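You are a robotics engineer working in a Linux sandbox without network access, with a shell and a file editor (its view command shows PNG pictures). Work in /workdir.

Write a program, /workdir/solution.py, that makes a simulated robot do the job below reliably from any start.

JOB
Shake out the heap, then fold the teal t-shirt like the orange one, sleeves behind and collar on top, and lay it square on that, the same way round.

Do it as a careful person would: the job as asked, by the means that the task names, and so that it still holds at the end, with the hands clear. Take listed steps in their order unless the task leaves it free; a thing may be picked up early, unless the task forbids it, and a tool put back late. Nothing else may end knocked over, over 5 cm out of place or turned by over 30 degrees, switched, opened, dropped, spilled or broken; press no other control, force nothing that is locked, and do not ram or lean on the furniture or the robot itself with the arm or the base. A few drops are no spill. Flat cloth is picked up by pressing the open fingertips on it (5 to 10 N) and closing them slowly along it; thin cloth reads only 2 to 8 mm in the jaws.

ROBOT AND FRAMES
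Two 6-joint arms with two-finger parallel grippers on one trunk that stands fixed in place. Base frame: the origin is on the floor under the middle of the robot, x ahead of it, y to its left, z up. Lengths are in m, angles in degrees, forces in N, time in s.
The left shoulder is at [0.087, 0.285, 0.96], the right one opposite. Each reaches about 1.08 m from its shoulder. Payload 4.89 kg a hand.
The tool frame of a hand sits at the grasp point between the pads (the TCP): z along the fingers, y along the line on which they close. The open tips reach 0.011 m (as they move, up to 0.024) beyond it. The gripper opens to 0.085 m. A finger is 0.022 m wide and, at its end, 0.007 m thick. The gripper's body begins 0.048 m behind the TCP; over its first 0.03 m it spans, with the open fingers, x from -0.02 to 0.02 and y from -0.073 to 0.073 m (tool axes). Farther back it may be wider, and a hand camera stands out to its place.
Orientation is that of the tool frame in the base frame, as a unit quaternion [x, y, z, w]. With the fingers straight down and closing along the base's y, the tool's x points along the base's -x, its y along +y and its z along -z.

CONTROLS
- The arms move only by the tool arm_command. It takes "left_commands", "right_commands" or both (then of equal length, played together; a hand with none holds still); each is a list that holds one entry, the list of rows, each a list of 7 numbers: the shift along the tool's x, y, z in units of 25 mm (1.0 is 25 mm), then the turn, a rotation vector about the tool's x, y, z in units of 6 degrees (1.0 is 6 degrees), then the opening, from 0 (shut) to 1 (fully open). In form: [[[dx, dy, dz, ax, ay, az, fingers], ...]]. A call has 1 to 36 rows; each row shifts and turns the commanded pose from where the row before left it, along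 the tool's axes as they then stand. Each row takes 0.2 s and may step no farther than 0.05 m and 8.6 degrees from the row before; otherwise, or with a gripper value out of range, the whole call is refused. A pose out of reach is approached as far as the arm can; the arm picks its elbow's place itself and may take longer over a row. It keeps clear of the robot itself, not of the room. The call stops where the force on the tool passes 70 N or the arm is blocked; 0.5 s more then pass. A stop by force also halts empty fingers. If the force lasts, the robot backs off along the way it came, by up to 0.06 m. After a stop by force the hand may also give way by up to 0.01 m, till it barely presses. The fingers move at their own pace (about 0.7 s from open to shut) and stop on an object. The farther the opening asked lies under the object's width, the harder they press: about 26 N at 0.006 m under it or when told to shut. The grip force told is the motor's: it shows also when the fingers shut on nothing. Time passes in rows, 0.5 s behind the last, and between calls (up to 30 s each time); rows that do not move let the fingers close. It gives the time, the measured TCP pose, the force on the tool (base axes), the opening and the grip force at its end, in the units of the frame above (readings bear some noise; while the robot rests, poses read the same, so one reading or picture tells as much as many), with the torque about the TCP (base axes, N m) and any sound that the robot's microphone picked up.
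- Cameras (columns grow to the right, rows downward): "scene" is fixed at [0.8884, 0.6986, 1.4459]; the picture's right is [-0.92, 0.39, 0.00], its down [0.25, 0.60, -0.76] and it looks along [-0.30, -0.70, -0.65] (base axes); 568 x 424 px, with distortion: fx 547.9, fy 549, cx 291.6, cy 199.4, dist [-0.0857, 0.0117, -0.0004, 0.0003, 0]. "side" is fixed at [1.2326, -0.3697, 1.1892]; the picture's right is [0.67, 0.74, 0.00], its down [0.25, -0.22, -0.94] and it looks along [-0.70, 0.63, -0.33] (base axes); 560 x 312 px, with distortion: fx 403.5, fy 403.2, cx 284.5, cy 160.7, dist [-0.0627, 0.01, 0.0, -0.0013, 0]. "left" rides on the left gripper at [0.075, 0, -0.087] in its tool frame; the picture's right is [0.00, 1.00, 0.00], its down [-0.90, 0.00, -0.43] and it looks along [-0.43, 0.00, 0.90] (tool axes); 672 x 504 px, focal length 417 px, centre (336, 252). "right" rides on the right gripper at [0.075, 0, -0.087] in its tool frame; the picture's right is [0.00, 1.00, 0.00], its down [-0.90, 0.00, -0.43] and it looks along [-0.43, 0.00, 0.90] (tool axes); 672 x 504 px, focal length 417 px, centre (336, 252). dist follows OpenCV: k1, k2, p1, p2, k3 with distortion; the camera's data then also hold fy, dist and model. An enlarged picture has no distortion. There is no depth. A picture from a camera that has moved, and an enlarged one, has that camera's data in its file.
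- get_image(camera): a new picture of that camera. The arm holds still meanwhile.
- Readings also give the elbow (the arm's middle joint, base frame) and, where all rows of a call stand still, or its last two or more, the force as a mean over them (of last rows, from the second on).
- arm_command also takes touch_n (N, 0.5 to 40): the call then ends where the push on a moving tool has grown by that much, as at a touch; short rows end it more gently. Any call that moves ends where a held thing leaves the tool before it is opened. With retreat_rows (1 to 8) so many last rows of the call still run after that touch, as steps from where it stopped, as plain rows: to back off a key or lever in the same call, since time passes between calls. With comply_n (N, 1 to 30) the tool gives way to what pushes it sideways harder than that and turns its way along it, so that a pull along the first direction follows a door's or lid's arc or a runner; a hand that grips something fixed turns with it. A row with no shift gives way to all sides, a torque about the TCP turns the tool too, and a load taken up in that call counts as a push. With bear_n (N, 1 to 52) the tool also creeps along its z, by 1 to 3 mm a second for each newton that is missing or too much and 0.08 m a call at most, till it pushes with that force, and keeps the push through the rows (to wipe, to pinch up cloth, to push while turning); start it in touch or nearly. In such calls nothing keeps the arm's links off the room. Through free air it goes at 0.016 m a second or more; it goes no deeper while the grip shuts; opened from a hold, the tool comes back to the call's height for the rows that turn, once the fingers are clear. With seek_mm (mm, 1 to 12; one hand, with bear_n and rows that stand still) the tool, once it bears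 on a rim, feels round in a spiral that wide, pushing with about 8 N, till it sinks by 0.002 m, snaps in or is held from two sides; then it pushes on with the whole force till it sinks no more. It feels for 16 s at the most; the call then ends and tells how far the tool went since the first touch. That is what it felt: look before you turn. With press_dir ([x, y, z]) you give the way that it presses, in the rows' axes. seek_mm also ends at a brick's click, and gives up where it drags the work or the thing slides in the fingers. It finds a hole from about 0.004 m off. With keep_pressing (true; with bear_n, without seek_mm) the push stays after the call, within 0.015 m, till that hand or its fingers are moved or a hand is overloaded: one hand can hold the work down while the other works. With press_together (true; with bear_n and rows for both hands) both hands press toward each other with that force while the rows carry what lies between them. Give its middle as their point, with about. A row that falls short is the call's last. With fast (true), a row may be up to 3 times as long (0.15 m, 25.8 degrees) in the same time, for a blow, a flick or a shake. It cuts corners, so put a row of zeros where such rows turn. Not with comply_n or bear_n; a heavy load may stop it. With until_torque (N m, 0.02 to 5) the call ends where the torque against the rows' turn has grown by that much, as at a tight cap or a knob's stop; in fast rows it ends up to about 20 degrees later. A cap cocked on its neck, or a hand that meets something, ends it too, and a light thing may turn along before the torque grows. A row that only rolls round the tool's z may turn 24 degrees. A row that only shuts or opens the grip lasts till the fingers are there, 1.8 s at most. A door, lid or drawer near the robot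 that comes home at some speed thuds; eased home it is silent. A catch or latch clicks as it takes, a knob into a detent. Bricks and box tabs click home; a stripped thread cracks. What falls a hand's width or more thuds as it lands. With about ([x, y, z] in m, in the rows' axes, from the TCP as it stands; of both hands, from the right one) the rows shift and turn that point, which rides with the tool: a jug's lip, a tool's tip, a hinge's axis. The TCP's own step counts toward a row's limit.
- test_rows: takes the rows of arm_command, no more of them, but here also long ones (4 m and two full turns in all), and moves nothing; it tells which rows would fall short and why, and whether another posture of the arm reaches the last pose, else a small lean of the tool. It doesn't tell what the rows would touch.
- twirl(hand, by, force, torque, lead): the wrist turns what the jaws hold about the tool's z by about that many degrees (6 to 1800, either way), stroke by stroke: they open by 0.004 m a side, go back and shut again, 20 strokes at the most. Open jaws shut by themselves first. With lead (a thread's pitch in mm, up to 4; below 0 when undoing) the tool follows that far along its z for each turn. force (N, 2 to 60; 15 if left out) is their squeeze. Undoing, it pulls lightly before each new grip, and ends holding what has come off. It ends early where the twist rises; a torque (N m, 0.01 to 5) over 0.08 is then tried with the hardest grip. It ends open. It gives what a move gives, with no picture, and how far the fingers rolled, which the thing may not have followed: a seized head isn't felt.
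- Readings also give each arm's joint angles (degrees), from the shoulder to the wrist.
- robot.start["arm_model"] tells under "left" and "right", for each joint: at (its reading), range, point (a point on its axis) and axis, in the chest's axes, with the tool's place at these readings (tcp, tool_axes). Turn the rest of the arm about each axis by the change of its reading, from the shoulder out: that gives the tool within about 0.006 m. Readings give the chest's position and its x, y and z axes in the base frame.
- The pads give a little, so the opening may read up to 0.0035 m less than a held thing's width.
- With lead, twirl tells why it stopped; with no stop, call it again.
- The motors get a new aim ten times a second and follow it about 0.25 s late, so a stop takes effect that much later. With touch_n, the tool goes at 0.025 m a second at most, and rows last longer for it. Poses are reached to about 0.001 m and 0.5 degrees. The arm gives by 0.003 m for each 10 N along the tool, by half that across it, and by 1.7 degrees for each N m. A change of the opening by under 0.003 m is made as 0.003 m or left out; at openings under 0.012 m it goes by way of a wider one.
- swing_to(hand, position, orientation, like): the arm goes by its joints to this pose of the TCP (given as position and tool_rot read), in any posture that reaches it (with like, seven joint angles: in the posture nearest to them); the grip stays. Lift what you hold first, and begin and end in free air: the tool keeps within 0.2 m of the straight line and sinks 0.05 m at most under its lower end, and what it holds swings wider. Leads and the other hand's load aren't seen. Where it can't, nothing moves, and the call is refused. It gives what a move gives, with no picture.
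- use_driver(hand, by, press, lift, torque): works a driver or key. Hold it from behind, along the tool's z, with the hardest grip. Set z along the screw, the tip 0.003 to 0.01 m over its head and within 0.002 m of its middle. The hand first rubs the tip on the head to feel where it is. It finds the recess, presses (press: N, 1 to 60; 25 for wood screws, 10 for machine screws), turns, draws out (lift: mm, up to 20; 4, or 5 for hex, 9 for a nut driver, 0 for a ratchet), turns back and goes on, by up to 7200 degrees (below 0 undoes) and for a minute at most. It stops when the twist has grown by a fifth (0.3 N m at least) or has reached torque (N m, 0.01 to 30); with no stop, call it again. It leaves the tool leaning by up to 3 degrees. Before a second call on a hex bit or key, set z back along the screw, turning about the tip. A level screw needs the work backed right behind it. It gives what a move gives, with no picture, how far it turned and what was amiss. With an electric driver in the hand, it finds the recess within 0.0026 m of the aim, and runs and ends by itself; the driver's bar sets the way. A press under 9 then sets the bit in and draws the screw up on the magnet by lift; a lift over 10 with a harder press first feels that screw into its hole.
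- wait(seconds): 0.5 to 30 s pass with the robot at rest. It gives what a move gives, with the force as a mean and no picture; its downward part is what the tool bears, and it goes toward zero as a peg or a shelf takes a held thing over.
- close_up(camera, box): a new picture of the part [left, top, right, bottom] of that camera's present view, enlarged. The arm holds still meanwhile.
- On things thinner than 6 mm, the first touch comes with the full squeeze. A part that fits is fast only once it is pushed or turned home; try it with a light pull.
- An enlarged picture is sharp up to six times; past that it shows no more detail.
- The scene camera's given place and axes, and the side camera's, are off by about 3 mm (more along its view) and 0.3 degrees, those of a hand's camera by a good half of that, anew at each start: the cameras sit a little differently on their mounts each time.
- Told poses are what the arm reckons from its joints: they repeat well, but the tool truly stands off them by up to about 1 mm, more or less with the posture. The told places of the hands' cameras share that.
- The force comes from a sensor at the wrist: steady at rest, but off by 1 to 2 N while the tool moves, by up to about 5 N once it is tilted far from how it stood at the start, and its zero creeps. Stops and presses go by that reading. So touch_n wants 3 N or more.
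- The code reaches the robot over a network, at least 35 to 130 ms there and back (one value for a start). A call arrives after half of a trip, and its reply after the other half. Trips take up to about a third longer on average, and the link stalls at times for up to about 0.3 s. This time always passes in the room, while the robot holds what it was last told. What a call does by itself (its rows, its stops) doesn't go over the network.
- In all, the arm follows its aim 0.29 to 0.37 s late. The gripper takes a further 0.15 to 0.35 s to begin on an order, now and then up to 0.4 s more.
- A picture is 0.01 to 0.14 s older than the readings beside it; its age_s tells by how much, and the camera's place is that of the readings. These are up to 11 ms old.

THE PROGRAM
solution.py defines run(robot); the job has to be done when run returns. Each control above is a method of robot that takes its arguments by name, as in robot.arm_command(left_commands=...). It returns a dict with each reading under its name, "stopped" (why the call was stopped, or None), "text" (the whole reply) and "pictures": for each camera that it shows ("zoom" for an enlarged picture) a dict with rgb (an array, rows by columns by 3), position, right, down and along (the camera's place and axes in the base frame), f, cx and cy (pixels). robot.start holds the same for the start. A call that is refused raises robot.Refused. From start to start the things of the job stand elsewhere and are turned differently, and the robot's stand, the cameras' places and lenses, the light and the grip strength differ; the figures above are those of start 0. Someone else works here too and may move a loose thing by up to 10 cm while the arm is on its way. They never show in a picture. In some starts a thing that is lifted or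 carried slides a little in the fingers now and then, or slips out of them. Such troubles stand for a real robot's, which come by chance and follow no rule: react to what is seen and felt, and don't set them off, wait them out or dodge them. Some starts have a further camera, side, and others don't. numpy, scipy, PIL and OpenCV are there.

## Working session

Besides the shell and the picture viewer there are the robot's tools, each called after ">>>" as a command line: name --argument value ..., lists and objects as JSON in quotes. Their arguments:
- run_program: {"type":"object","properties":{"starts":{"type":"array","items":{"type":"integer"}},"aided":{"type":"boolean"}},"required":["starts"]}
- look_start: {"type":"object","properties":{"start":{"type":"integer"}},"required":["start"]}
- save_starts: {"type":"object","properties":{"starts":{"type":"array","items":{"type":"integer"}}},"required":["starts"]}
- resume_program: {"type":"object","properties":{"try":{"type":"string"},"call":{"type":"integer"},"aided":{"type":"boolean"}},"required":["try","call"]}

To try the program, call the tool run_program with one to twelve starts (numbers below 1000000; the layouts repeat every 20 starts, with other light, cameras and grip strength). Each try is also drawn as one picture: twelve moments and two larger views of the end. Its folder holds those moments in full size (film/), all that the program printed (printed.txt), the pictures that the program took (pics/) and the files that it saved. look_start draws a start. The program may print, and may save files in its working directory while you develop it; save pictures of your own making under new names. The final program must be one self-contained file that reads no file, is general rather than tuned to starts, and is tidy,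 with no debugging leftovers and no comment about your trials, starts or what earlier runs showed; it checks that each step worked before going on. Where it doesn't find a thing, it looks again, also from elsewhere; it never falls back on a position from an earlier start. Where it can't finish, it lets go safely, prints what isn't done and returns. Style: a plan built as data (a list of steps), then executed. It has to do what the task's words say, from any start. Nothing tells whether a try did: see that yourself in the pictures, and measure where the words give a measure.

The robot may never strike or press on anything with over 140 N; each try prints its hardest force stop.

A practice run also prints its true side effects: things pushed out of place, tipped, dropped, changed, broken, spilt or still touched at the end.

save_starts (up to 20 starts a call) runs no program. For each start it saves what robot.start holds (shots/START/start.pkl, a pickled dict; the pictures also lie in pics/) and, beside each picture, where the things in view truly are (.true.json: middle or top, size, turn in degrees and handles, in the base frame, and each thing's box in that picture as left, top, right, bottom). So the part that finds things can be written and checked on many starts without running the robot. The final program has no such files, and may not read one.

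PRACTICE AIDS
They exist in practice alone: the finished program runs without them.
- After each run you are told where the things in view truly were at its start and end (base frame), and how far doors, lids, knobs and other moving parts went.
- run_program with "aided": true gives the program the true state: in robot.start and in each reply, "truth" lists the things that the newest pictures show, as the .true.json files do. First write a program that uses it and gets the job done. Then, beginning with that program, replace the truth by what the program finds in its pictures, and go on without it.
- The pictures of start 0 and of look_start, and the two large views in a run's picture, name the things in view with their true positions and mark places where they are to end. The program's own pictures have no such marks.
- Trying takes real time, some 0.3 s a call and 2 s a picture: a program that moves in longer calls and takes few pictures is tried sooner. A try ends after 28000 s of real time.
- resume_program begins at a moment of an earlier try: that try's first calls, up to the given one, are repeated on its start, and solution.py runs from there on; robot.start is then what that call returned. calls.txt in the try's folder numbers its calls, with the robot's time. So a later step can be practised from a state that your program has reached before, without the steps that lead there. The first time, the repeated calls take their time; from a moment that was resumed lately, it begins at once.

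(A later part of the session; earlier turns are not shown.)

```bash
cd /workdir; cat dev/job.py | head -520
```

```text
# ------------------------------------------------------------------ the job

TABLE_Z, PILE_TOP = 0.74, 0.785
OVERHEAD = pose((0.655, 0.16), 1.315, 0, (0, 0), OPEN)
OVER_PILE = pose((0.655, 0.56), 1.315, 0, (0, 0), OPEN)
RIGHT_ASIDE = pose((0.55, -0.20), 1.00, 0, (0, 0), OPEN)
HANG_AT, HANG_Z = {'left': (0.74, 0.20), 'right': (0.76, 0.05)}, 1.48
LOOK_FROM = {'left': -60.0, 'right': 75.0}
TAKE_FROM = {'left': -15.0, 'right': 30.0}
SIDE = {'left': 1, 'right': -1}
NEAR, FAR = -1, 1
PINCH_GAP = 0.042
DIAGONAL = 0.445
SHOULDER_SLOPE = (CUFF_TOP - COLLAR) / (CUFF_TOP - COLLAR)[0]
SLEEVE_HOLD, SHOULDER_FOLD, HEM_FOLD, HALF_FOLD = 0.195, 0.11, 0.095, 0.245


def level_hand(at, z, direction, gap=KEEP, lean=78):
    return pose(at, z, direction, lean * unit(direction), gap)


def watching(target, direction, distance):
    """The pose whose camera faces the target from that level distance."""
    p = level_hand((0, 0), 0, direction, OPEN, 70)
    p[:3] = target - distance * np.append(unit(direction), 0) - axes_of(p) @ CAMERA_IN_TOOL
    return p


def first_watch(hand):
    return watching(np.append(HANG_AT[OTHER[hand]], HANG_Z - 0.43), LOOK_FROM[hand], 0.42)


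def advanced(p, by, gap=KEEP):
    """The pose moved along its own fingers."""
    at = p[:3] + by * axes_of(p)[:, 2]
    return pose(at, at[2], p[3], p[4:6], gap)


def raised(p, by):
    return p + pose((0, 0), by, 0, (0, 0), 0)


def shutting(p):
    """Waypoints that shut the fingers, inching on so that no row waits for them."""
    return [advanced(p, 0.001 * k, 0) for k in range(1, 6)]


@dataclass
class Line:
    """Both hands holding cloth along y: the left one at y, the right one a span from it."""
    y: float
    span: float
    inward: float = 0.0

    def at(self, x, height, lean, left_ahead=(0, 0)):
        return {'left': pose((x + left_ahead[0], self.y), TABLE_Z + height + left_ahead[1], -90, (lean, -self.inward)),
                'right': pose((x, self.y - self.span), TABLE_Z + height, 90, (lean, self.inward))}


class Job:
    def __init__(self, robot):
        self.arms = Arms(robot)

    # ---- looking

    def look(self, from_pose=OVERHEAD, z=TABLE_Z + 0.004):
        paths = {'left': [from_pose]} if self.arms.holds('right') else {'left': [from_pose], 'right': [RIGHT_ASIDE]}
        self.arms.move(paths, step=0.13)
        self.view = View(self.arms.picture('left'), teal_pixels, z)
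        if self.view.area < 0.01:
            raise Trouble('the teal t-shirt is not in view')
        return self.view

    def find_pile(self):
        self.arms.move({'left': [OVER_PILE], 'right': [RIGHT_ASIDE]}, step=0.13)
        view = View(self.arms.picture('left'), orange_pixels, PILE_TOP - 0.005)
        self.pile = view.folded_box()
        self.collar_y = min(0.37, view.points[:, 1].min() - 0.04)

    def free_sleeve(self, sides, turns=range(240, 336, 3)):
        lie = self.view.fit(SLEEVE_EDGE, sides, turns)
        if lie.misfit > 0.0088 or self.view.area < 0.075:
            raise Trouble('no sleeve lies free')
        return lie

    def hem_corner(self, lie):
        return self.view.corner(lie.place(HEM), lie.direction((0.5, 0.87)), 0.15)

    def collar_top(self, lie):
        tips = [self.view.corner(lie.place(COLLAR * [s, 1]), lie.direction((0, -1)), 0.035) for s in (1, -1)]
        if abs(np.linalg.norm(tips[0] - tips[1]) - 2 * COLLAR[0]) > 0.03:
            raise Trouble('the collar does not lie flat')
        return np.mean(tips, 0)

    def flat_side(self):
        """The lie and the hem corner of a shirt that lies chest up with its far side flat."""
        if not self.view.face_up:
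            raise Trouble('the shirt lies chest down')
        lie = self.free_sleeve([FAR])
        hem = self.hem_corner(lie)
        lie = Lie.through(self.collar_top(lie), HEM, hem, FAR)
        edges = [self.view.along_edge(hem, lie.direction(way)) - hem for way in ((-0.09, 0), (0, -0.09))]
        square = abs(wrap(angle_of(edges[0]) - angle_of(edges[1])))
        note('    flat', np.round([np.linalg.norm(hem - lie.origin), square, lie.turn, *lie.origin, self.view.area], 3).tolist())
        if abs(square - 90) > 25 or abs(np.linalg.norm(hem - lie.origin) - np.linalg.norm(HEM)) > 0.04:
            raise Trouble('the far side of the shirt does not lie flat')
        return lie, hem

    def shoulder_spot(self, lie, u):
        edge = self.view.along_edge(lie.place(COLLAR), lie.direction(SHOULDER_SLOPE * (u - COLLAR[0])))
        return edge + lie.direction((0, 0.022))

    # ---- taking hold, carrying and letting go

    def check_held(self, *hands, trouble=Trouble):
        for hand in hands:
            if not self.arms.holds(hand):
                raise trouble(f'the {hand} hand holds no cloth')

    def pinch(self, spots, surface=TABLE_Z + 0.004):
        """Presses open fingertips on the cloth and shuts them along it."""
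        starts = {}
        for hand, p in spots.items():
            p = leaned_to_reach(hand, np.where(np.isnan(p), pose(z=surface + 0.025, lean=(0, 0), gap=PINCH_GAP), p))
            p[2] = surface + tip_depth(p) + 0.002
            starts[hand] = p
        self.arms.move({h: [raised(p, by) for by in (0.07, 0.07, 0.02, 0)] for h, p in starts.items()},
                       step=(0.12, 0.12, 0.03, 0.02))
        paths = {}
        for hand in spots:
            p = self.arms.now(hand)
            inching = 0.0004 * unit(p[3])
            paths[hand] = [p] * 4 + [pose(p[:2] + k * inching, gap=p[6] * max(0, 1 - k / 5)) for k in range(1, 9)]
        self.arms.move(paths, bear_n=7)
        self.check_held(*spots, trouble=Missed)

    def carry(self, holds, step=0.048):
        self.arms.move({h: [p[h] for p in holds] for h in holds[0]}, step)
        self.check_held(*holds[0])

    def tighten(self, line):
        """Draws the right hand away until the cloth between the hands is taut."""
        start = self.arms.now('right')
        self.arms.move({'right': [pose(start[:2] - [0, 0.06])]}, step=0.005, touch_n=3)
        self.check_held(*HANDS)
        note('    slack', round(start[1] - self.arms.now('right')[1], 4))
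        line.span = line.y - self.arms.now('right')[1] - 0.008

    def shake(self, line, x, height, left_ahead=(0, 0)):
        swings = [(0.05, 0.05), (-0.04, 0), (0.05, 0.05), (-0.04, 0), (0, 0)]
        self.carry([line.at(x + dx, height + dz, 10, left_ahead) for dx, dz in swings], 0.14)

    def let_go(self, *hands, gap=0.03, brush=None):
        """Opens the fingers and draws them out of the cloth: backward, or by the level way given as brush."""
        paths = {}
        for hand in hands:
            p = self.arms.now(hand)
            out = -0.035 * axes_of(p)[:, 2] if brush is None else np.append(brush, 0.004)
            paths[hand] = [pose(p[:2] + k * out[:2], p[2] + k * out[2], gap=gap) for k in (0.05, 0.1, 0.15, 0.2, 1)]
            paths[hand].append(pose(z=p[2] + out[2] + 0.05))
        self.arms.move(paths)

    # ---- shaking out

    def pick_up(self):
        """Takes the shirt by a sleeve if one lies free, else anywhere; returns the hand that has it."""
        view = self.look()
        try:
            lie = self.free_sleeve([NEAR, FAR], range(0, 360, 4))
            spot = self.shoulder_spot(lie, SLEEVE_HOLD)
            if spot[0] > 0.61:
                self.pinch({'left': pose(spot, yaw=wrap(lie.turn + 45, 180) - 45)})
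                return 'left'
        except Missed:
            raise
        except Trouble:
            pass
        camera = OVERHEAD[:2] - [CAMERA_IN_TOOL[0], 0]
        spot = camera + (view.points.mean(0) - camera) * 0.93
        hand = 'left' if spot[1] > 0.35 else 'right'
        if view.area < 0.04:
            grip = leaned_to_reach(hand, pose(spot, TABLE_Z + 0.085, heading(hand, spot), (0, 0), OPEN))
            self.arms.move({hand: [advanced(grip, -0.11, OPEN)], OTHER[hand]: [first_watch(OTHER[hand])]}, step=0.12)
            self.arms.move({hand: [grip] + shutting(grip)})
        if not self.arms.holds(hand):
            on_table = view.points[view.points[:, 0] > 0.62]
            spot = on_table[np.argmax(view.depth_at(on_table))]
            self.arms.move({OTHER[hand]: [first_watch(OTHER[hand])]}, step=0.12)
            self.pinch({hand: pose(spot, yaw=heading(hand, spot))}, TABLE_Z + 0.03)
        return hand

    def hang_from(self, hand):
        up = pose(z=max(self.arms.now(hand)[2], TABLE_Z + 0.25))
        hanging = level_hand(HANG_AT[hand], HANG_Z, heading(hand, HANG_AT[hand]), lean=85)
        other = OTHER[hand]
        self.arms.move({hand: [up, hanging], other: [pose(gap=OPEN), first_watch(other)]}, step=(0.048, 0.08))
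        self.check_held(hand)

    def take_lowest(self, hand):
        """Takes the lowest tip of the cloth that hangs from the other hand; returns the length between the hands."""
        holder = self.arms.now(OTHER[hand])[:3]
        for attempt in range(3):
            if attempt:
                self.arms.move({hand: [advanced(self.arms.now(hand), -0.12, OPEN), first_watch(hand)]}, step=(0.04, 0.1))
            pictures = [self.arms.picture(hand)]
            rough = np.append(holder[:2], lowest_tip(pictures, holder)[2])
            for direction in np.linspace(LOOK_FROM[hand], TAKE_FROM[hand], 3)[1:]:
                self.arms.move({hand: [watching(rough, direction, 0.30)]}, step=0.1)
                pictures.append(self.arms.picture(hand))
            tip = lowest_tip(pictures, holder) + [0, 0, 0.008 * attempt]
            grip = leaned_to_reach(hand, level_hand(tip, tip[2], TAKE_FROM[hand], OPEN))
            self.arms.move({hand: [raised(advanced(grip, -0.09), -0.03), grip] + shutting(grip)})
            self.check_held(OTHER[hand])
            if self.arms.holds(hand):
                return np.linalg.norm(holder - tip)
        raise Trouble('the lowest tip of the hanging shirt could not be taken')

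    def hand_over(self, giver, length):
        """Brings the hands side by side, where the giver lets go."""
        apart = min(0.3, 0.85 * length)
        paths = {h: [pose((0.75, 0.12 + SIDE[h] * apart / 2), 1.36)] for h in HANDS}
        back = -0.10 * unit(self.arms.now(giver)[3])
        paths[giver] += [pose(paths[giver][0][:2] + back * k, gap=OPEN) for k in (0.02, 0.04, 0.06, 0.08, 1)]
        self.arms.move(paths)

    def shake_out(self):
        """Works the hands to opposite corners, shakes the shirt, lays it down and takes it by one side."""
        holder = next((h for h in HANDS if self.arms.holds(h)), None) or self.pick_up()
        for turn in range(4):
            self.hang_from(holder)
            length = self.take_lowest(OTHER[holder])
            note('    length', round(length, 3))
            if length >= DIAGONAL or turn == 3:
                break
            self.hand_over(holder, length)
            holder = OTHER[holder]
        line = Line(min(0.14 + 0.485 * length, self.collar_y), 0.97 * length)
        self.carry([line.at(0.66, 0.44, 30)])
        self.shake(line, 0.64, 0.42)
        self.carry([line.at(0.57, 0.33, 10), line.at(0.885, 0.05, 10)])
        self.let_go('left', gap=0.045)
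        self.look()
        lie = self.free_sleeve([NEAR])
        self.pinch({'left': pose(self.shoulder_spot(lie, SLEEVE_HOLD), yaw=wrap(lie.turn))})
        self.lay_flat(HEM[0] - 0.01)

    # ---- spreading

    def lift_line(self, shoulder_u, hem_u, span):
        """Lifts the shirt by the shoulder and the hem that the hands hold, till it hangs taut."""
        line = Line(self.collar_y - (shoulder_u - COLLAR[0]) * SHOULDER_SLOPE[1] - 0.022, span)
        height = hem_u + CUFF_TOP[0] + 0.06
        self.carry([{h: pose(z=TABLE_Z + 0.10) for h in HANDS}, line.at(0.82, height, 10, (0, shoulder_u - hem_u))], (0.048, 0.07))
        self.tighten(line)
        return line, height

    def lay_flat(self, hem_u):
        """Shakes the shirt by a sleeve and the hem corner under it, and draws it out toward the robot."""
        line, top = self.lift_line(SLEEVE_HOLD, hem_u, 0.325)
        extra = SLEEVE_HOLD - hem_u
        self.shake(line, 0.86, top, (0, extra))
        self.arms.picture('scene')
        path = [(1.02, top - 0.01, 90), (0.93, hem_u + HEM[0] + 0.04, 90), (0.63, 0.06, 135), (0.585, 0.036, 170)]
        self.carry([line.at(x, height, 40, extra * unit(slant)) for x, height, slant in path])
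        self.let_go(*HANDS)

    def pinch_side(self, lie, shoulder, hem, surface=TABLE_Z + 0.004):
        self.pinch({'left': pose(shoulder, yaw=wrap(lie.turn)), 'right': pose(hem, yaw=min(wrap(lie.turn + 180), 100))}, surface)

    def spread(self):
        """Turns the shirt over by its far side until it lies flat, chest up."""
        for _ in range(5):
            self.look()
            try:
                self.flat_side()
                return
            except Trouble:
                lie = self.free_sleeve([FAR])
            self.pinch_side(lie, self.shoulder_spot(lie, SLEEVE_HOLD), self.hem_corner(lie) - lie.direction((0.025, 0.02)))
            self.lay_flat(HEM[0] - 0.025)
        raise Trouble('the shirt does not come to lie flat')

    # ---- folding

    def fold_far_side(self):
        """Holds the far fold line, so that the sleeve drops behind, and lays the shirt away from the robot."""
        lie, corner = self.flat_side()
        hem = self.view.along_edge(corner, lie.direction((HEM_FOLD - HEM[0], 0))) - lie.direction((0, 0.015))
        shoulder = self.shoulder_spot(lie, SHOULDER_FOLD)
        self.pinch_side(lie, shoulder, hem)
        line, top = self.lift_line(SHOULDER_FOLD, HEM_FOLD, np.linalg.norm(hem - shoulder) - 0.005)
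        extra = SHOULDER_FOLD - HEM_FOLD
        if VAR['path'] == 'V':
            path = [(1.02, top - 0.01, 90), (0.93, HEM_FOLD + HEM[0] + 0.04, 90), (0.66, 0.06, 135), (0.615, 0.036, 170)]
            self.carry([line.at(x, height, 40, extra * unit(slant)) for x, height, slant in path])
            self.let_go(*HANDS); self.look(); return
        path = [(0.50, top, 90), (0.50, 0.36, 90), (0.80, 0.065, 45), (0.835, 0.036, 10)]
        self.carry([line.at(x, height, -20, extra * unit(slant)) for x, height, slant in path])
        self.arms.picture('scene')
        self.let_go(*HANDS, brush=(0.04, 0))
        self.lie = Lie(np.array([0.855 + extra - SHOULDER_FOLD, self.collar_y]), -90, FAR)
        self.look()

    def refit(self):
        """Brings the lie up to date from the collar and the far fold; returns that fold's u at both ends."""
        lie = Lie(self.collar_top(self.lie), self.lie.turn, FAR)
        top, low = (self.view.extent(lie, 0, v)[1] for v in (0.07, 0.42))
        lie.turn += np.degrees((low - top + 0.85 * (SHOULDER_FOLD - HEM_FOLD)) / 0.35)
        self.lie = lie
        note('    lie', lie.origin.round(3), round(lie.turn, 1), [self.view.extent(lie, 0, v).round(3).tolist() for v in (0.07, 0.15, 0.25, 0.35, 0.43)],
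             [self.view.extent(lie, 1, u).round(3).tolist() for u in (-0.08, 0, 0.08)])
        return lie

    def fold_near_side(self):
        """Lifts the near fold line till the sleeve hangs free, and lays the shirt back over it."""
        lie = self.refit()
        shoulder = lie.place((-SHOULDER_FOLD, self.view.extent(lie, 1, -SHOULDER_FOLD)[0] + 0.025))
        hem = lie.place((-HEM_FOLD, self.view.extent(lie, 1, -HEM_FOLD)[1] - 0.017))
        self.pinch_side(lie, shoulder, hem)
        starts = {h: self.arms.now(h) for h in HANDS}

        def lifted(across, height, lean):
            return {h: pose(p[:2] + lie.direction((across, -SIDE[h] * VAR['taut'])), TABLE_Z + height, lean=(lean, 0))
                    for h, p in starts.items()}
        top = VAR['tuck']
        self.carry([lifted(0.03, 0.07, 0), lifted(top - 0.02, top, 0), lifted(top - 0.02, top + 0.001, 0)], 0.035)
        self.arms.picture('scene')
        self.carry([lifted(0.045, 0.065, 35), lifted(0.008, 0.036, 40)], 0.035)
        self.let_go(*HANDS)
        self.look()

    def fold_in_half(self):
        """Lifts the strip by its middle, so that the hem drops behind, and lays it down collar away."""
        lie = self.refit()
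        near, far = self.view.extent(lie, 0, HALF_FOLD)
        inset = VAR['inset']
        ahead = lie.turn + 90
        self.pinch({'left': pose(lie.place((near + inset, HALF_FOLD)), yaw=wrap(ahead), lean=35 * unit(ahead), gap=VAR['gap']),
                    'right': pose(lie.place((far - inset, HALF_FOLD)), yaw=wrap(ahead) + 180, gap=VAR['gap'])}, TABLE_Z + 0.008)
        starts = {h: self.arms.now(h) for h in HANDS}
        span = np.linalg.norm(starts['left'][:2] - starts['right'][:2]) + 0.006
        line = Line(0.12 + span / 2, span, 15)
        middle = (starts['left'][:2] + starts['right'][:2]) / 2

        def turned(part):
            way = unit(ahead + 180 - part * (ahead + 90))
            end = line.at(0.87, 0.29, 30)
            centre = middle + part * ([0.87, 0.12] - middle)
            holds = {h: starts[h] + part * (end[h] - starts[h]) for h in HANDS}
            return {h: pose(centre + SIDE[h] * way * span / 2, TABLE_Z + 0.29, p[3], p[4:6]) for h, p in holds.items()}
        self.carry([turned(0)], 0.03)
        self.arms.picture('scene')
        self.carry([turned(part) for part in (0.25, 0.5, 0.75, 1)], 0.04)
        self.arms.picture('scene')
        self.carry([line.at(0.86, 0.245, 30), line.at(0.665, 0.07, 45), line.at(0.63, 0.042, 50)], 0.035)
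        self.let_go(*HANDS)
        self.look(z=TABLE_Z + 0.015)

    def fold_over(self, targets, heights, leans):
        paths = {}
        for hand, target in targets.items():
            p = self.arms.now(hand)
            end = pose(target, 0, p[3], leans[hand], 0.03)
            floor = TABLE_Z + 0.018 + tip_depth(end)
            paths[hand] = []
            for angle in np.linspace(0, 180, 7)[1:]:
                part = (1 - unit(angle)[0]) / 2
                z = p[2] + (floor - p[2]) * angle / 180 + heights[hand] * unit(angle)[1]
                paths[hand].append(pose(p[:2] + (target - p[:2]) * part, z, p[3], p[4:6] + (end[4:6] - p[4:6]) * angle / 180))
        self.arms.move(paths, step=0.035)
        self.check_held(*targets)
        self.let_go(*targets)
        self.look()

    def v_second_side(self):
        lie = self.free_sleeve([FAR]); corner = self.hem_corner(lie)
        self.lie = lie = Lie.through(self.collar_top(lie), HEM, corner, FAR)
        cuff = self.view.corner(lie.place(CUFF_TOP), lie.direction((0.98, -0.17)))
        out = lie.direction((0.853, 0.52))
        self.pinch({'left': pose(cuff + lie.direction((-0.52 * 0.03, 0.853 * 0.03)) - 0.02 * out, yaw=wrap(angle_of(out) - 90), gap=0.034),
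                    'right': pose(corner - lie.direction((0.022, 0.013)), yaw=wrap(lie.turn + 180), gap=0.034)})
        targets, heights = {}, {}
        for hand in HANDS:
            u, v = lie.in_pattern(self.arms.now(hand)[:2])
            line = np.interp(v, (0.03, HEM[1]), (0.112, 0.09))
            targets[hand], heights[hand] = lie.place((2 * line - u, v - 0.07 * (u - line))), 0.8 * (u - line)
        self.fold_over(targets, heights, {'left': (55, 0), 'right': (40, 0)})

    def v_half(self):
        box = Box.around(self.view.points, self.lie.turn + 180)
        lie = Lie(self.lie.origin, box.ahead + 180)
        low, high = self.view.extent(lie, 0, 0.43)
        spots, targets = {}, {}
        for hand, u in {'left': high - 0.022, 'right': low + 0.022}.items():
            hem = self.view.extent(lie, 1, u)[1]
            spots[hand] = pose(lie.place((u, hem - 0.02)), yaw=wrap(box.ahead - 90), lean=(35, 0) if hand == 'right' else (0, 0), gap=0.034)
            targets[hand] = lie.place((u, 2 * 0.238 - (hem - 0.02)))
        self.pinch(spots, TABLE_Z + 0.007)
        self.fold_over(targets, {h: 0.13 for h in targets}, {'left': (0, -30), 'right': (35, 0)})

    # ---- onto the pile

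    def scoop(self, edge, out, depth):
        """Slides a finger of the left hand under the folded shirt's edge and shuts on all its layers."""
        p = pose(edge + 0.008 * out, 0, wrap(angle_of(out) - 110, 180) + 20, -55 * out, 0.06)
        p[2] = TABLE_Z + tip_depth(p) + 0.001
        self.arms.move({'left': [raised(p, by) for by in (0.09, 0.091, 0.02, 0)]}, step=(0.12, 0.12, 0.03, 0.02))
        under = pose(edge - (depth + 0.012) * out, *p[2:4], p[4:6], p[6])
        shut = pose(edge - depth * out, 0, p[3], p[4:6], 0.008)
        shut[2] = TABLE_Z + tip_depth(shut) + 0.003
        self.arms.move({'left': [under, *np.linspace(under, shut, 5)[1:], *shutting(raised(shut, 0.004))]}, step=0.012)
        self.check_held('left', trouble=Missed)
        return p[3]

    def lay_on_pile(self):
        way = VAR['carry']
        box = Box.around(self.view.points, 90 if way == 'flip' else 0)
        note('    bundle', np.round([*box.middle, box.ahead, box.length, box.width], 3).tolist())
        self.find_pile()
        pile, depth = self.pile, VAR['depth']
        out = unit(box.ahead + 90)
        yaw = self.scoop(box.place(-0.004, box.width / 2), out, depth)
        self.arms.picture('scene')
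        reach = box.width - depth
        turn = pile.ahead - box.ahead
        left = unit(pile.ahead + 90)
        watch = lambda at: watching(np.append(at, TABLE_Z + 0.13), 60, 0.42)
        if way == 'flip':
            lift = [pose(box.place(0, 0.02), TABLE_Z + 0.12, lean=-20 * out), pose(box.place(0, -0.06), TABLE_Z + reach + 0.09, lean=(0, 0))]
            self.arms.move({'left': lift, 'right': [watch(box.middle)]}, step=0.035)
            self.arms.picture('right'); self.arms.picture('scene')
            lay = [pose(pile.place(0, box.width / 2 + 0.02), PILE_TOP + reach + 0.04, yaw + turn),
                   pose(pile.place(0, box.width / 2 - 0.015), PILE_TOP + reach - 0.01, lean=10 * left),
                   pose(pile.place(0, box.width / 2 - reach + 0.03), PILE_TOP + 0.055, lean=50 * left),
                   pose(pile.place(0, box.width / 2 - reach), PILE_TOP + 0.026, lean=55 * left)]
        else:
            slope = VAR['slope']
            run, rise = reach * unit(slope)
            lean = min(90 - slope, 62)
            lift = [pose(box.place(-0.004, run + 0.01 - box.width / 2), TABLE_Z + rise + 0.02, lean=-lean * out),
                    pose(box.place(-0.004, run + 0.04 - box.width / 2), PILE_TOP + rise + 0.01, lean=-lean * out)]
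            self.arms.move({'left': lift, 'right': [watch(box.middle + [0, 0.1])]}, step=0.03)
            self.arms.picture('right'); self.arms.picture('scene')
            lay = [pose(pile.place(0, run - box.width / 2 - 0.16), yaw=yaw + turn, lean=-lean * left)]
            for angle in np.linspace(slope, 0, 4):
                run, rise = reach * unit(angle)
                lay.append(pose(pile.place(0, run - box.width / 2), PILE_TOP + max(rise + 0.01, 0.026), lean=-min(90 - angle, 62) * left))
        self.carry([{'left': p} for p in lay], 0.03)
        self.arms.picture('scene')
        self.let_go('left', gap=0.035)
        view = self.look(OVER_PILE, PILE_TOP + 0.015)
        box = Box.around(view.points, pile.ahead)
        note('    result', np.round([*(box.middle - pile.middle), box.ahead - pile.ahead, box.length, box.width], 3).tolist())
        self.arms.move({'left': [watching(np.append(pile.middle, PILE_TOP + 0.2), 0, 0.33) + pose((0, 0), 0, 0, (-35, 0), 0)]}, step=0.13)
        self.arms.picture('left')

    def come_clear(self):
        """After a mishap: a single hand that has the shirt in the air keeps it; else both let go."""
        holding = [h for h in HANDS if self.arms.holds(h)]
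        if len(holding) == 1 and self.arms.now(holding[0])[2] > TABLE_Z + 0.1:
            self.let_go(OTHER[holding[0]], gap=OPEN)
        else:
            self.let_go(*HANDS, gap=0.045)
```

```bash
cd /workdir; cat dev/hooks.py dev/e6.py dev/brief.py dev/looks.py dev/mont.py dev/mk.sh; cat dev/stub.py; cat mine/t6.py
```

```text
# ---- dev hooks
import time, json, traceback
_log = open('log.txt', 'w')
def note(*a): print(*a, file=_log, flush=True)
class TimeUp(Exception): pass
class Spy:
    limit = 1e9
    def __init__(s, r): s._r = r; s.start = r.start; s.Refused = r.Refused; s.n = 0; s.t0 = time.time(); s.clock = 0
    def __getattr__(s, name):
        def call(**kw):
            if s.clock > s.limit: raise TimeUp()
            o = getattr(s._r, name)(**kw); s.n += 1
            who = '.'.join([f.name for f in traceback.extract_stack()[:-1] if f.name not in ('move', 'picture', '<module>', 'go')][-2:])
            if 'clock' in o:
                s.clock = o['clock']
                f = lambda h: '%d,%d,%d o%.1f F%d,%d,%d' % (*np.round(np.array(o[h+'_position'])*1000), o[h+'_opening']*1000, *np.round(o[h+'_wrist_force']))
                extra = [l for l in o['text'].split('\n') if not any(l.startswith(k) for k in ('clock', 'left', 'right', 'chest'))]
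                note('%d %.1f/%.0f %s | L %s | R %s %s' % (s.n, o['clock'], time.time()-s.t0, who, f('left'), f('right'), (o['stopped'] or ' '.join(extra))[:150]))
            else:
                t = [t for t in o.get('truth') or [] if 'teal' in t['name']]
                note(s.n, who, 'PIC', kw.get('camera'), [t[0].get(k) for k in ('own_corners', 'neck', 'top_z', 'lies_open')] if t else '')
                for c, p in o.get('pictures', {}).items():
                    n = 'c%03d_%s_%s' % (s.n, who, c)
                    cv2.imwrite(n + '.png', p['rgb'][..., ::-1])
                    json.dump({k: (v.tolist() if hasattr(v, 'tolist') else v) for k, v in p.items() if k != 'rgb'}, open(n + '.json', 'w'))
            return o
        return call
_fit = View.fit
def _f(self, *a):
    r = _fit(self, *a); note('    fit', r.origin.round(3), r.turn, r.side, round(r.misfit*1000, 1), 'area', round(self.area, 3), 'print', len(self.chest_print)); return r
View.fit = _f
_tip = lowest_tip
def lowest_tip(*a):
    r = _tip(*a); note('    tip', r.round(3)); return r
HOMES = [[0.516, 0.375, 1.05, 0.554, -0.086, 1.052], [0.501, 0.359, 0.99, 0.559, -0.039, 1.053], [0.671, 0.399, 1.031, 0.643, -0.073, 0.99], [0.611, 0.515, 0.998, 0.543, -0.137, 1.063], [0.513, 0.444, 1.059, 0.559, -0.045, 1.068], [0.608, 0.376, 1.036, 0.643, -0.077, 0.998], [0.498, 0.427, 1.048, 0.613, -0.089, 1.031], [0.642, 0.418, 0.998, 0.628, -0.141, 0.989], [0.539, 0.395, 0.978, 0.553, -0.091, 1.005], [0.636, 0.48, 0.974, 0.594, -0.07, 0.999], [0.524, 0.362, 1.063, 0.609, -0.075, 1.006], [0.67, 0.442, 1.047, 0.542, -0.143, 1.023], [0.548, 0.332, 0.986, 0.559, -0.045, 1.012], [0.522, 0.319, 0.975, 0.641, -0.087, 0.979], [0.499, 0.443, 0.989, 0.558, -0.05, 1.036], [0.52, 0.392, 1.046, 0.556, -0.07, 1.053], [0.622, 0.392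, 1.016, 0.557, -0.061, 0.998], [0.626, 0.448, 1.057, 0.559, -0.04, 1.075], [0.61, 0.452, 0.995, 0.556, -0.075, 1.048], [0.64, 0.479, 1.042, 0.556, -0.071, 1.013]]
def layout(robot): return int(np.argmin(np.linalg.norm(np.array(HOMES)-[*robot.start['left_position'], *robot.start['right_position']], axis=1)))

VARS = {
 2:  ('M', .19, .006, .022, .042, 'sled', 20, .03),
 5:  ('M', .19, .006, .022, .042, 'sled', 45, .03),
 7:  ('M', .21, .010, .028, .05, 'sled', 70, .03),
 9:  ('V', .19, .006, .022, .042, 'flip', 0, .03),
 11: ('M', .21, .010, .022, .05, 'sled', 20, .02),
 13: ('M', .19, .010, .028, .042, 'sled', 35, .02),
 14: ('V', .19, .006, .022, .042, 'flip', 0, .02),
 19: ('M', .21, .006, .022, .042, 'sled', 55, .03),
 0:  ('M', .19, .006, .018, .05, 'sled', 30, .03),
 1:  ('M', .21, .010, .022, .042, 'sled', 45, .02),
 4:  ('V', .19, .006, .022, .042, 'flip', 0, .03),
 6:  ('M', .19, .010, .022, .05, 'sled', 25, .03)}
VAR = {}
def run(robot):
    k = layout(robot)
    VAR.update(zip(('path', 'tuck', 'taut', 'inset', 'gap', 'carry', 'slope', 'depth'), VARS[k]))
    note(k, VAR)
    robot = Spy(robot); robot.limit = 215; j = Job(robot)
    M = VAR['path'] == 'M'
    plan = [j.find_pile, j.shake_out, j.spread, j.fold_far_side, j.fold_near_side if M else j.v_second_side, j.fold_in_half if M else j.v_half, j.lay_on_pile]
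    i = 0
    try:
        while i < len(plan):
            try:
                plan[i](); i += 1
            except Trouble as e:
                note('TROUBLE', repr(e))
                if i == 6 and not isinstance(e, Missed): break
                try: j.come_clear()
                except Trouble as e2: note('TROUBLE2', e2)
                if isinstance(e, Missed) and i > 1: j.look()
                else: i = 1
    except TimeUp as e:
        note('TROUBLE', repr(e))
import sys,re
for s in sys.argv[2:]:
    out=[]; t=''
    for l in open(f'runs/{sys.argv[1]}_start{s}/log.txt'):
        m=re.match(r'(\d+) ([\d.]+)/(\d+) (\S+)',l)
        if m:
            t=f'#{m[1]}@{float(m[2]):.0f}'; last=m[3]
            if 'pinch' in m[4] or 'scoop' in m[4]:
                o=re.findall(r' o([\d.]+)',l)
                if min(map(float,o))<15: out.append('p'+'/'.join(x if float(x)<15 else '-' for x in o))
        elif l.startswith('TROUBLE'): out.append(f'\n   !{t} '+l[8:75].strip())
        elif l.startswith('    length'): out.append('L'+l.split()[1])
        elif l.startswith('    slack'): out.append('s%d'%(1000*float(l.split()[1])))
        elif l.startswith('    fit'):
            w=l.split(); f='f%s(a%s%s)'%(w[-5],w[-3][1:],'U' if int(w[-1])>250 else '')
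            if not out or out[-1]!=f: out.append(f)
        elif l.split()[0] in('bundle','result','strip'): out.append(t+' '+l.strip())
    print('==',s,' '.join(out),t,last)
"""python3 dev/looks.py run starts... : one row per start of the overhead looks (skip first n with -n)"""
import sys,glob,cv2,numpy as np
a=sys.argv[1:]; skip=1; out='mine/m.png'; sc=0.7
while a[0].startswith('-'):
    if a[0]=='-n': skip=int(a[1])
    if a[0]=='-o': out=a[1]
    if a[0]=='-s': sc=float(a[1])
    a=a[2:]
rows=[]
for s in a[1:]:
    fs=[f for f in sorted(glob.glob(f'runs/{a[0]}_start{s}/c*look_left.png'))][skip:]
    ims=[]
    for f in fs:
        im=cv2.resize(cv2.imread(f)[20:350,150:520],None,fx=sc,fy=sc,interpolation=cv2.INTER_AREA)
        cv2.putText(im,s+' '+f.split('/')[-1][1:18],(2,11),0,0.4,(0,255,255),1); ims.append(im)
    if ims: rows.append(np.hstack(ims))
W=max(r.shape[1] for r in rows); packed=[]
for r in rows:
    if packed and packed[-1].shape[1]+r.shape[1]<=W: packed[-1]=np.hstack([packed[-1],r])
    else: packed.append(r)
cv2.imwrite(out,np.vstack([np.pad(r,((0,0),(0,W-r.shape[1]),(0,0))) for r in packed]))
import sys, cv2, numpy as np
# mont.py out cols width files...
out, cols, w = sys.argv[1], int(sys.argv[2]), int(sys.argv[3])
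ims=[]
for f in sys.argv[4:]:
    im=cv2.imread(f); h=int(w*0.75); s=min(w/im.shape[1],h/im.shape[0]); im=cv2.resize(im,None,fx=s,fy=s,interpolation=cv2.INTER_AREA)
    c=np.zeros((h,w,3),np.uint8); c[:im.shape[0],:im.shape[1]]=im[:h,:w]
    cv2.putText(c,'/'.join(f.split('/')[-3:]).replace('pics/','').replace('.png',''),(4,14),0,0.45,(0,255,255),1); ims.append(c)
while len(ims)%cols: ims.append(np.zeros_like(ims[0]))
cv2.imwrite(out,np.vstack([np.hstack(ims[i:i+cols]) for i in range(0,len(ims),cols)]))
#!/bin/bash
cd /workdir; cat "$@" > solution.py; python3 -m py_compile solution.py && echo built
"""kinematic stub: checks row limits, reach and joint ranges"""
import numpy as np, pickle, sys
sys.path.insert(0,'/workdir/dev')
from scipy.spatial.transform import Rotation as Rot
import kin
class Stub:
    class Refused(Exception): pass
    def __init__(s, pics, start=0):
        s.start=pickle.load(open(f'/workdir/shots/{start}/start.pkl','rb')); s.r=dict(s.start); s.pics=pics; s.t=0
        s.q={h:np.array(s.start[h+'_joint angles'])[kin.IDX] for h in('left','right')}
    def arm_command(s,**kw):
        fast=kw.get('fast'); segs={}
        n=max(len(kw.get(h+'_commands',[[]])[0]) for h in('left','right'))
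        for i in range(n):
          for h in('left','right'):
            p=np.array(s.r[h+'_position']); R=Rot.from_quat(s.r[h+'_tool_rot']).as_matrix()
            if h+'_commands' in kw:
                rows=kw[h+'_commands'][0]; assert len(rows)==n<=36; row=np.array(rows[i]); assert np.isfinite(row).all()
                assert np.linalg.norm(row[:3])*.025<=(.15 if fast else .05)+1e-6 and np.linalg.norm(row[3:6])*6<=(25.8 if fast else 8.6),row
                p=p+R@row[:3]*.025; R=R@Rot.from_rotvec(row[3:6]*6,degrees=True).as_matrix()
                q,e=kin.ik(h,p,R,s.q[h])
                if e>2e-3: print('   !! reach',h,i,p.round(3),round(e,4),q.round())
                if np.abs(q-s.q[h]).max()>40: print('   !! jump',h,i,p.round(3),(q-s.q[h]).round())
                s.q[h]=q; s.r[h+'_position']=p.tolist(); s.r[h+'_tool_rot']=Rot.from_matrix(R).as_quat().tolist(); s.r[h+'_opening']=max(row[6]*.085,.003)
                cam=p+R@[.075,0,-.087]
                if cam[2]<.775 and cam[0]>.56: print('   !! camera low',h,cam.round(3))
            P=kin.fk(h,s.q[h],True)[1]
            L=[(P[2],P[3],.045),(P[3],P[4],.05),(P[4],P[5]+(P[5]-p)/np.linalg.norm(P[5]-p)*.1,.048),(p-R[:,2]*.085,p-R[:,2]*.28,.045),(p+R@[0,-.03,-.05],p+R@[0,.03,-.05],.025),(p+R@[.075,0,-.087],p+R@[.06,0,-.1],.028),(p,p-R[:,2]*.05,.015)]
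            segs[h]=[(np.linspace(a,b,8),r) for a,b,r in L]
          d=min((np.linalg.norm(a[:,None]-b[None],axis=2).min()-ra-rb,i1,i2) for i1,(a,ra) in enumerate(segs['left']) for i2,(b,rb) in enumerate(segs['right']))
          if d[0]<.03: print('   !! arms near',i,round(d[0],3),d[1:],np.round(s.r['left_position'],2),np.round(s.r['right_position'],2))
        s.t+=n*.2+.6; s.r.update(clock=s.t,stopped=None,text=''); return dict(s.r)
    def get_image(s,camera): return {'pictures':{camera:s.pics(camera,s)}}
import sys,os; sys.path.insert(0,'/workdir/dev'); os.makedirs('/tmp/t',exist_ok=True); os.chdir('/tmp/t')
import stub,geo,numpy as np,cv2,traceback
G={}; exec(open('/workdir/solution.py').read(),G); G['_log']=sys.stdout
k=int(sys.argv[1])
L=lambda s,c: geo.load(f'/workdir/runs/006_start{s}/{c}.png')
tips=iter([[.76,.05,1.2]]*2+[[.72,.18,1.07]]*2+[[.76,.05,.97]]*90)
G['lowest_tip']=lambda p,h: np.array(next(tips))
def synth(poly,x,y,face,rot=False,src='c021_left'):
    p=dict(L(11,src)); im=np.full_like(p['rgb'],150)
    def fill(P,c):
        P=(np.array(P)[:,::-1]*[-1,1] if rot else np.array(P)*[1,-1])+[x,y]; cv2.fillPoly(im,[np.round(geo.project(p,np.c_[P,np.full(len(P),.744)])[0]).astype(np.int32)],c)
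    fill(poly,(40,120,105))
    if face: fill([[-.03,.13],[.03,.13],[.03,.19],[-.03,.19]],(230,230,220))
    p['rgb']=im; return p
half=[[.03,.012],G['COLLAR'],G['CUFF_TOP'],G['CUFF_LOW'],G['ARMPIT'],G['HEM']]; half=np.array(half)
full=np.vstack([half,half[::-1]*[-1,1]])
one=np.vstack([half,[[-.1,.465],[-.105,.03],[-.059,0],[-.03,.012]]])
strip=[[.03,.012],[.059,0],[.108,.03],[.095,.465],[-.095,.465],[-.105,.03],[-.059,0],[-.03,.012]]
bundle=[[.03,.012],[.059,0],[.108,.03],[.1,.24],[-.1,.24],[-.105,.03],[-.059,0],[-.03,.012]]
import glob
pile=geo.load(glob.glob(f'/workdir/runs/00[67]_start{k}/c002*left.png')[0])
M=G['VARS'][k][0]=='M' if 'VARS' in G else True
seq=[pile,L(11,'c004_left'),L(11,'c021_left'),synth(full,.745,.365,0),synth(full,.745,.365,1)]
seq+=[synth(one*[-1,1],.755,.365,1),synth(strip,.755,.365,1),synth(bundle,.86,.12,1,True)] if M else [synth(one,.715,.365,0),synth(strip,.715,.365,0),synth(bundle,.715,.365,0)]
seq=iter(seq+[pile,synth(bundle,.9,.6,1,True,'c002_left')]+[pile]*5)
def pics(c,s):
    if c=='left' and s.r['left_position'][2]>1.3 and abs(s.r['left_position'][0]-.655)<.01: return next(seq)
    return L(11,'c002_left')
G['run'](stub.Stub(pics,k))
```

```bash
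cd /workdir; sed -n 1,260p dev/job_v2.py; cat dev/e5.py
```

```text
# ------------------------------------------------------------------ the job

TABLE_Z = 0.74
OVERHEAD = pose((0.655, 0.16), 1.315, 0, (0, 0), OPEN)
OVER_PILE = pose((0.655, 0.56), 1.315, 0, (0, 0), OPEN)
RIGHT_ASIDE = pose((0.55, -0.20), 1.00, 0, (0, 0), OPEN)
HANG_AT = {'left': (0.74, 0.20), 'right': (0.76, 0.05)}
HANG_Z = 1.48
LOOK_FROM = {'left': -60.0, 'right': 75.0}
TAKE_FROM = {'left': -15.0, 'right': 30.0}
HELD = 0.0007
PINCH_GAP = 0.042
NEAR, FAR = -1, 1
SHOULDER_SLOPE = (CUFF_TOP - COLLAR) / (CUFF_TOP - COLLAR)[0]


def level_hand(at, z, direction, gap=KEEP, lean=78):
    return pose(at, z, direction, lean * unit(direction), gap)


def watching(target, direction, distance):
    """The pose whose camera faces the target from that level distance."""
    p = level_hand((0, 0), 0, direction, OPEN, 70)
    p[:3] = target - distance * np.append(unit(direction), 0) - axes_of(p) @ CAMERA_IN_TOOL
    return p


def advanced(p, by, gap=KEEP):
    """The pose moved along its own fingers."""
    at = p[:3] + by * axes_of(p)[:, 2]
    return pose(at, at[2], p[3], p[4:6], gap)


class Job:
    def __init__(self, robot):
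        self.arms = Arms(robot)
        self.table = TABLE_Z
        self.pile_top = TABLE_Z + 0.04

    # ---- looking

    def look(self):
        self.arms.move({'left': [OVERHEAD], 'right': [RIGHT_ASIDE]}, step=0.13)
        self.view = View(self.arms.picture('left'), teal_pixels, self.table + 0.004)
        if self.view.area < 0.01:
            raise Trouble('the teal t-shirt is not in view')
        return self.view

    def find_pile(self):
        self.arms.move({'left': [OVER_PILE], 'right': [RIGHT_ASIDE]}, step=0.13)
        view = View(self.arms.picture('left'), orange_pixels, self.pile_top)
        self.pile = view.folded_box()
        self.collar_y = min(0.37, view.points[:, 1].min() - 0.04)

    def free_sleeve(self, side, limit=0.0056):
        lie = self.view.fit(SLEEVE_EDGE, [side], range(240, 336, 3))
        if lie.misfit > limit:
            raise Trouble('no sleeve lies free')
        return lie

    def hem_corner(self, lie):
        return self.view.corner(lie.place(HEM), lie.direction((0.5, 0.87)), 0.15)

    def flat_side(self):
        """The lie of a shirt whose far side is flat, from its collar and its hem corner."""
        lie = self.free_sleeve(FAR)
        tips = [self.view.corner(lie.place(COLLAR * [s, 1]), lie.direction((0, -1)), 0.025) for s in (1, -1)]
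        hem = self.hem_corner(lie)
        lie = Lie.through(np.mean(tips, 0), HEM, hem, FAR)
        edges = [self.view.along_edge(hem, lie.direction(way)) - hem for way in ((-0.09, 0), (0, -0.09))]
        square = abs(wrap(angle_of(edges[0]) - angle_of(edges[1])))
        note('    flat', np.round([np.linalg.norm(tips[0] - tips[1]), np.linalg.norm(hem - lie.origin), square, lie.turn, *lie.origin, self.view.area], 3).tolist())
        if abs(np.linalg.norm(tips[0] - tips[1]) - 2 * COLLAR[0]) > 0.025 or abs(square - 90) > 25 \
                or abs(np.linalg.norm(hem - lie.origin) - np.linalg.norm(HEM)) > 0.04:
            raise Trouble('the far side of the shirt does not lie flat')
        return lie, hem

    # ---- taking hold and letting go

    def check_held(self, *hands):
        for hand in hands:
            if self.arms.opening(hand) < HELD:
                raise Trouble(f'the {hand} hand holds no cloth')

    def pinch(self, spots, thickness=0.004):
        """Presses open fingertips on the cloth and shuts them; spots: hand -> (pose, drift while shutting)."""
        starts = {}
        for hand, (p, _) in spots.items():
            p = leaned_to_reach(hand, np.where(np.isnan(p), pose(z=self.table + 0.03, lean=(0, 0), gap=PINCH_GAP), p))
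            p[2] = self.table + thickness + tip_depth(p) + 0.002
            starts[hand] = p
        lift = pose((0, 0), 1, 0, (0, 0), 0)
        self.arms.move({h: [p + 0.07 * lift, p + 0.07 * lift, p + 0.02 * lift, p] for h, p in starts.items()},
                       step=(0.12, 0.12, 0.03, 0.02))
        paths = {}
        for hand, (_, drift) in spots.items():
            p = self.arms.now(hand)
            shutting = [pose(p[:2] + drift * np.clip((k - 0.5) / 4, 0, 1), gap=p[6] * max(0, 1 - k / 4)) for k in range(1, 8)]
            paths[hand] = [p] * 4 + shutting
        self.arms.move(paths, bear_n=7)
        self.check_held(*spots)

    def let_go(self, *hands, gap=0.03):
        """Opens the fingers, draws them out of the cloth and lifts them."""
        paths = {}
        for hand in hands:
            p = self.arms.now(hand)
            paths[hand] = [advanced(p, -back, gap) for back in (0.002, 0.004, 0.006, 0.008, 0.035)]
            paths[hand].append(pose(z=paths[hand][-1][2] + 0.04))
        self.arms.move(paths)

    # ---- opening the heap

    def hanging_pose(self, hand):
        return level_hand(HANG_AT[hand], HANG_Z, heading(hand, HANG_AT[hand]), lean=85)

    def first_watch(self, hand, drop):
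        return watching(np.append(HANG_AT[OTHER[hand]], HANG_Z - drop), LOOK_FROM[hand], 0.42)

    @staticmethod
    def shutting(p):
        """Waypoints that shut the fingers, inching on so that no row waits for them."""
        return [advanced(p, 0.001 * k, 0) for k in range(1, 6)]

    def lift_heap(self):
        """The right hand takes the heap by its top and lets it hang."""
        camera = OVERHEAD[:2] - [CAMERA_IN_TOOL[0], 0]
        xy = camera + (self.view.points.mean(0) - camera) * 0.93
        grip = leaned_to_reach('right', pose(xy, self.table + VAR['heap'][0], heading('right', xy), (0, 0), VAR['heap'][1]))
        self.arms.move({'right': [advanced(grip, -0.11, grip[6])], 'left': [self.first_watch('left', 0.33)]}, step=0.12)
        self.arms.move({'right': [grip] + self.shutting(grip)})
        self.check_held('right')
        self.arms.move({'right': [pose(z=self.table + 0.25), self.hanging_pose('right')]}, step=(0.048, 0.08))
        self.check_held('right')

    def lift_by_sleeve(self, lie):
        self.pinch({'left': (pose(self.shoulder_spot(lie, 0.195), yaw=wrap(lie.turn)), np.zeros(2))})
        self.arms.move({'left': [pose(z=self.table + 0.25), self.hanging_pose('left')],
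                        'right': [RIGHT_ASIDE, self.first_watch('right', 0.48)]}, step=(0.048, 0.08))
        self.check_held('left')

    def take_lowest(self, hand, drop):
        """Takes the lowest tip of the cloth that hangs from the other hand; returns the length between the hands."""
        holder = self.arms.now(OTHER[hand])[:3]
        for attempt in range(3):
            watch = self.first_watch(hand, drop)
            if attempt:
                self.arms.move({hand: [advanced(self.arms.now(hand), -0.12, OPEN), watch]}, step=(0.04, 0.1))
            pictures = [self.arms.picture(hand)]
            rough = np.append(holder[:2], lowest_tip(pictures, holder)[2])
            directions = np.linspace(LOOK_FROM[hand], TAKE_FROM[hand], 3 if attempt or drop < 0.4 else 2)
            for direction in directions[1:]:
                self.arms.move({hand: [watching(rough, direction, 0.30)]}, step=0.1)
                pictures.append(self.arms.picture(hand))
            tip = lowest_tip(pictures, holder) + [0, 0, 0.008 * attempt]
            grip = leaned_to_reach(hand, level_hand(tip, tip[2], TAKE_FROM[hand], OPEN))
            before = advanced(grip, -0.09) - pose((0, 0), 0.03, 0, (0, 0), 0)
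            self.arms.move({hand: [before, grip] + self.shutting(grip)})
            self.check_held(OTHER[hand])
            if self.arms.opening(hand) >= HELD:
                return np.linalg.norm(holder - tip)
        raise Trouble('the lowest tip of the hanging shirt could not be taken')

    def hand_over(self, length):
        """Brings the hands side by side and leaves the cloth hanging from the left one."""
        apart = min(0.3, 0.85 * length)
        left, right = (pose((0.75, 0.12 + s * apart / 2), 1.36) for s in (1, -1))
        back = -0.10 * unit(self.arms.now('right')[3])
        opening = [pose(right[:2] + back * k, gap=OPEN) for k in (0.02, 0.04, 0.06, 0.08, 1)]
        self.arms.move({'left': [left], 'right': [right] + opening})
        self.arms.move({'left': [self.hanging_pose('left')], 'right': [self.first_watch('right', 0.48)]}, step=0.08)
        self.check_held('left')

    def lay_stretched(self, length):
        """Stretches the cloth between the hands and lays it on the table, away from the robot."""
        half = 0.485 * length
        middle = min(0.14, self.collar_y - half)
        paths = {}
        for hand, side in zip(HANDS, (1, -1)):
            y, way = middle + side * half, 10 - 10 * side
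            paths[hand] = [pose((0.60, y), self.table + 0.42, way, 50 * unit(way)),
                           pose((0.57, y), self.table + 0.33, way, 40 * unit(way)),
                           pose((0.885, y), self.table + 0.05, way, 25 * unit(way))]
        self.arms.move(paths)
        self.check_held(*HANDS)
        self.let_go(*HANDS, gap=0.045)

    def open_heap(self):
        self.look()
        try:
            self.lift_by_sleeve(self.free_sleeve(NEAR, 0.008 if self.view.area > 0.05 else 0))
        except Trouble:
            self.lift_heap()
            self.hand_over(self.take_lowest('left', 0.33))
        self.lay_stretched(self.take_lowest('right', 0.48))
        if self.look().area < 0.085:
            raise Trouble('the shirt is still bunched')
        self.free_sleeve(NEAR)

    # ---- spreading and folding

    def shoulder_spot(self, lie, u):
        edge = self.view.along_edge(lie.place(COLLAR), lie.direction(SHOULDER_SLOPE * (u - COLLAR[0])))
        return edge + lie.direction((0, 0.022))

    def lift_and_lay(self, lie, shoulder, hem, shoulder_u, hem_u, span, shake=False):
        """Lifts the shirt by a shoulder and the hem on one side, then draws it out toward the robot."""
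        self.pinch({'left': (pose(shoulder, yaw=wrap(lie.turn)), np.zeros(2)),
                    'right': (pose(hem, yaw=min(wrap(lie.turn + 180), 100)), np.zeros(2))})
        y = self.collar_y - (shoulder_u - COLLAR[0]) * SHOULDER_SLOPE[1] - 0.022

        def hold(x, height, lean, slant=0):
            out, up = (shoulder_u - hem_u) * unit(90 + slant)
            return {'left': pose((x + out, y), self.table + height + up, -90, (lean, 0)),
                    'right': pose((x, y - span), self.table + height, 90, (lean, 0))}

        def go(holds, step):
            self.arms.move({h: [p[h] for p in holds] for h in HANDS}, step)
            self.check_held(*HANDS)

        body, top = hem_u + HEM[0], hem_u + CUFF_TOP[0] + 0.06
        rise = {h: pose(z=self.table + 0.10) for h in HANDS}
        span -= 0.015 * VAR['tight']
        go([rise, hold(0.84, top, 10)], (0.048, 0.07))
        if VAR['tight']:
            self.arms.move({'right': [pose((0.84, y - span - 0.05))]}, step=0.005, touch_n=3)
            note('    slack', round(y - self.arms.now('right')[1] - span - 0.015, 4))
            span = y - self.arms.now('right')[1] - 0.006
        if shake:
            go([hold(0.84 + dx, top + dz, 10) for dx, dz in [(0.05, 0.05), (-0.04, 0), (0.05, 0.05), (-0.04, 0), (0, 0)]], 0.14)
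        self.arms.picture('scene')
        end = 0.585 if shoulder_u > hem_u + 0.03 else 0.615
        go([hold(1.02, top - 0.01, 40), hold(0.93, body + 0.04, 40), hold(end + 0.045, 0.06, 40, 45), hold(end, 0.036, 40, 80)], 0.048)
        self.let_go(*HANDS)
        self.look()

    def spread(self, side, shake=False):
        lie = self.free_sleeve(side)
        hem = self.hem_corner(lie) - lie.direction((0.025, 0.02))
        self.lift_and_lay(lie, self.shoulder_spot(lie, 0.195), hem, 0.195, 0.135, 0.343, shake)

    def fold_first_side(self):
        lie, corner = self.flat_side()
        hem = self.view.along_edge(corner, lie.direction((VAR['hem_u'] - HEM[0], 0))) - lie.direction((0, 0.015))
        shoulder = self.shoulder_spot(lie, 0.107)
        self.lift_and_lay(lie, shoulder, hem, 0.107, VAR['hem_u'], np.linalg.norm(hem - shoulder) + 0.003)

    def fold_over(self, targets, heights, leans):
        """Carries what the hands hold over in an arc and sets it down; all arguments by hand."""
        paths = {}
        for hand, target in targets.items():
            p = self.arms.now(hand)
            end = pose(target, 0, p[3], leans[hand], 0.03)
            floor = self.table + 0.012 + tip_depth(end)
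            paths[hand] = []
            for angle in np.linspace(0, 180, 7)[1:]:
                part = (1 - unit(angle)[0]) / 2
                z = p[2] + (floor - p[2]) * angle / 180 + heights[hand] * unit(angle)[1]

VARS = {
 2:  (0, .10,  'corner', 2, 'edge'),
 5:  (1, .10,  'across', 2, 'scoop'),
 7:  (0, .085, 'corner', 1, 'edge'),
 9:  (1, .085, 'across', 2, 'collar'),
 11: (1, .10,  'corner', 2, 'scoop'),
 13: (0, .10,  'across', 2, 'edge'),
 14: (1, .085, 'corner', 1, 'scoop'),
 15: (1, .10,  'corner', 2, 'collar'),
 19: (0, .085, 'across', 1, 'collar'),
 0:  (1, .085, 'corner', 2, 'edge'),
 4:  (0, .10,  'corner', 2, 'scoop'),
 6:  (1, .10,  'across', 1, 'edge')}
VAR = {}
def run(robot):
    k = layout(robot)
    VAR.update(zip(('tight', 'hem_u', 'hem_pinch', 'half', 'carry'), VARS[k]), fold_v=0.228, heap=(0.105, 0.06) if k in (4, 6) else (0.085, OPEN))
    note(k, VAR)
    robot = Spy(robot); robot.limit = 200; j = Job(robot)
    try:
        j.find_pile()
        for n in range(2):
            try:
                j.open_heap(); break
            except Trouble as e:
                note('TROUBLE', e); j.let_go(*HANDS, gap=OPEN)
        j.spread(NEAR, shake=True)
        for n in range(3):
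            if j.view.face_up:
                try:
                    j.flat_side(); break
                except Trouble as e:
                    note('TROUBLE', e)
            j.spread(FAR)
        j.fold_first_side(); j.fold_second_side(); j.fold_in_half(); j.lay_on_pile()
    except (Trouble, TimeUp) as e:
        note('TROUBLE', repr(e))
```

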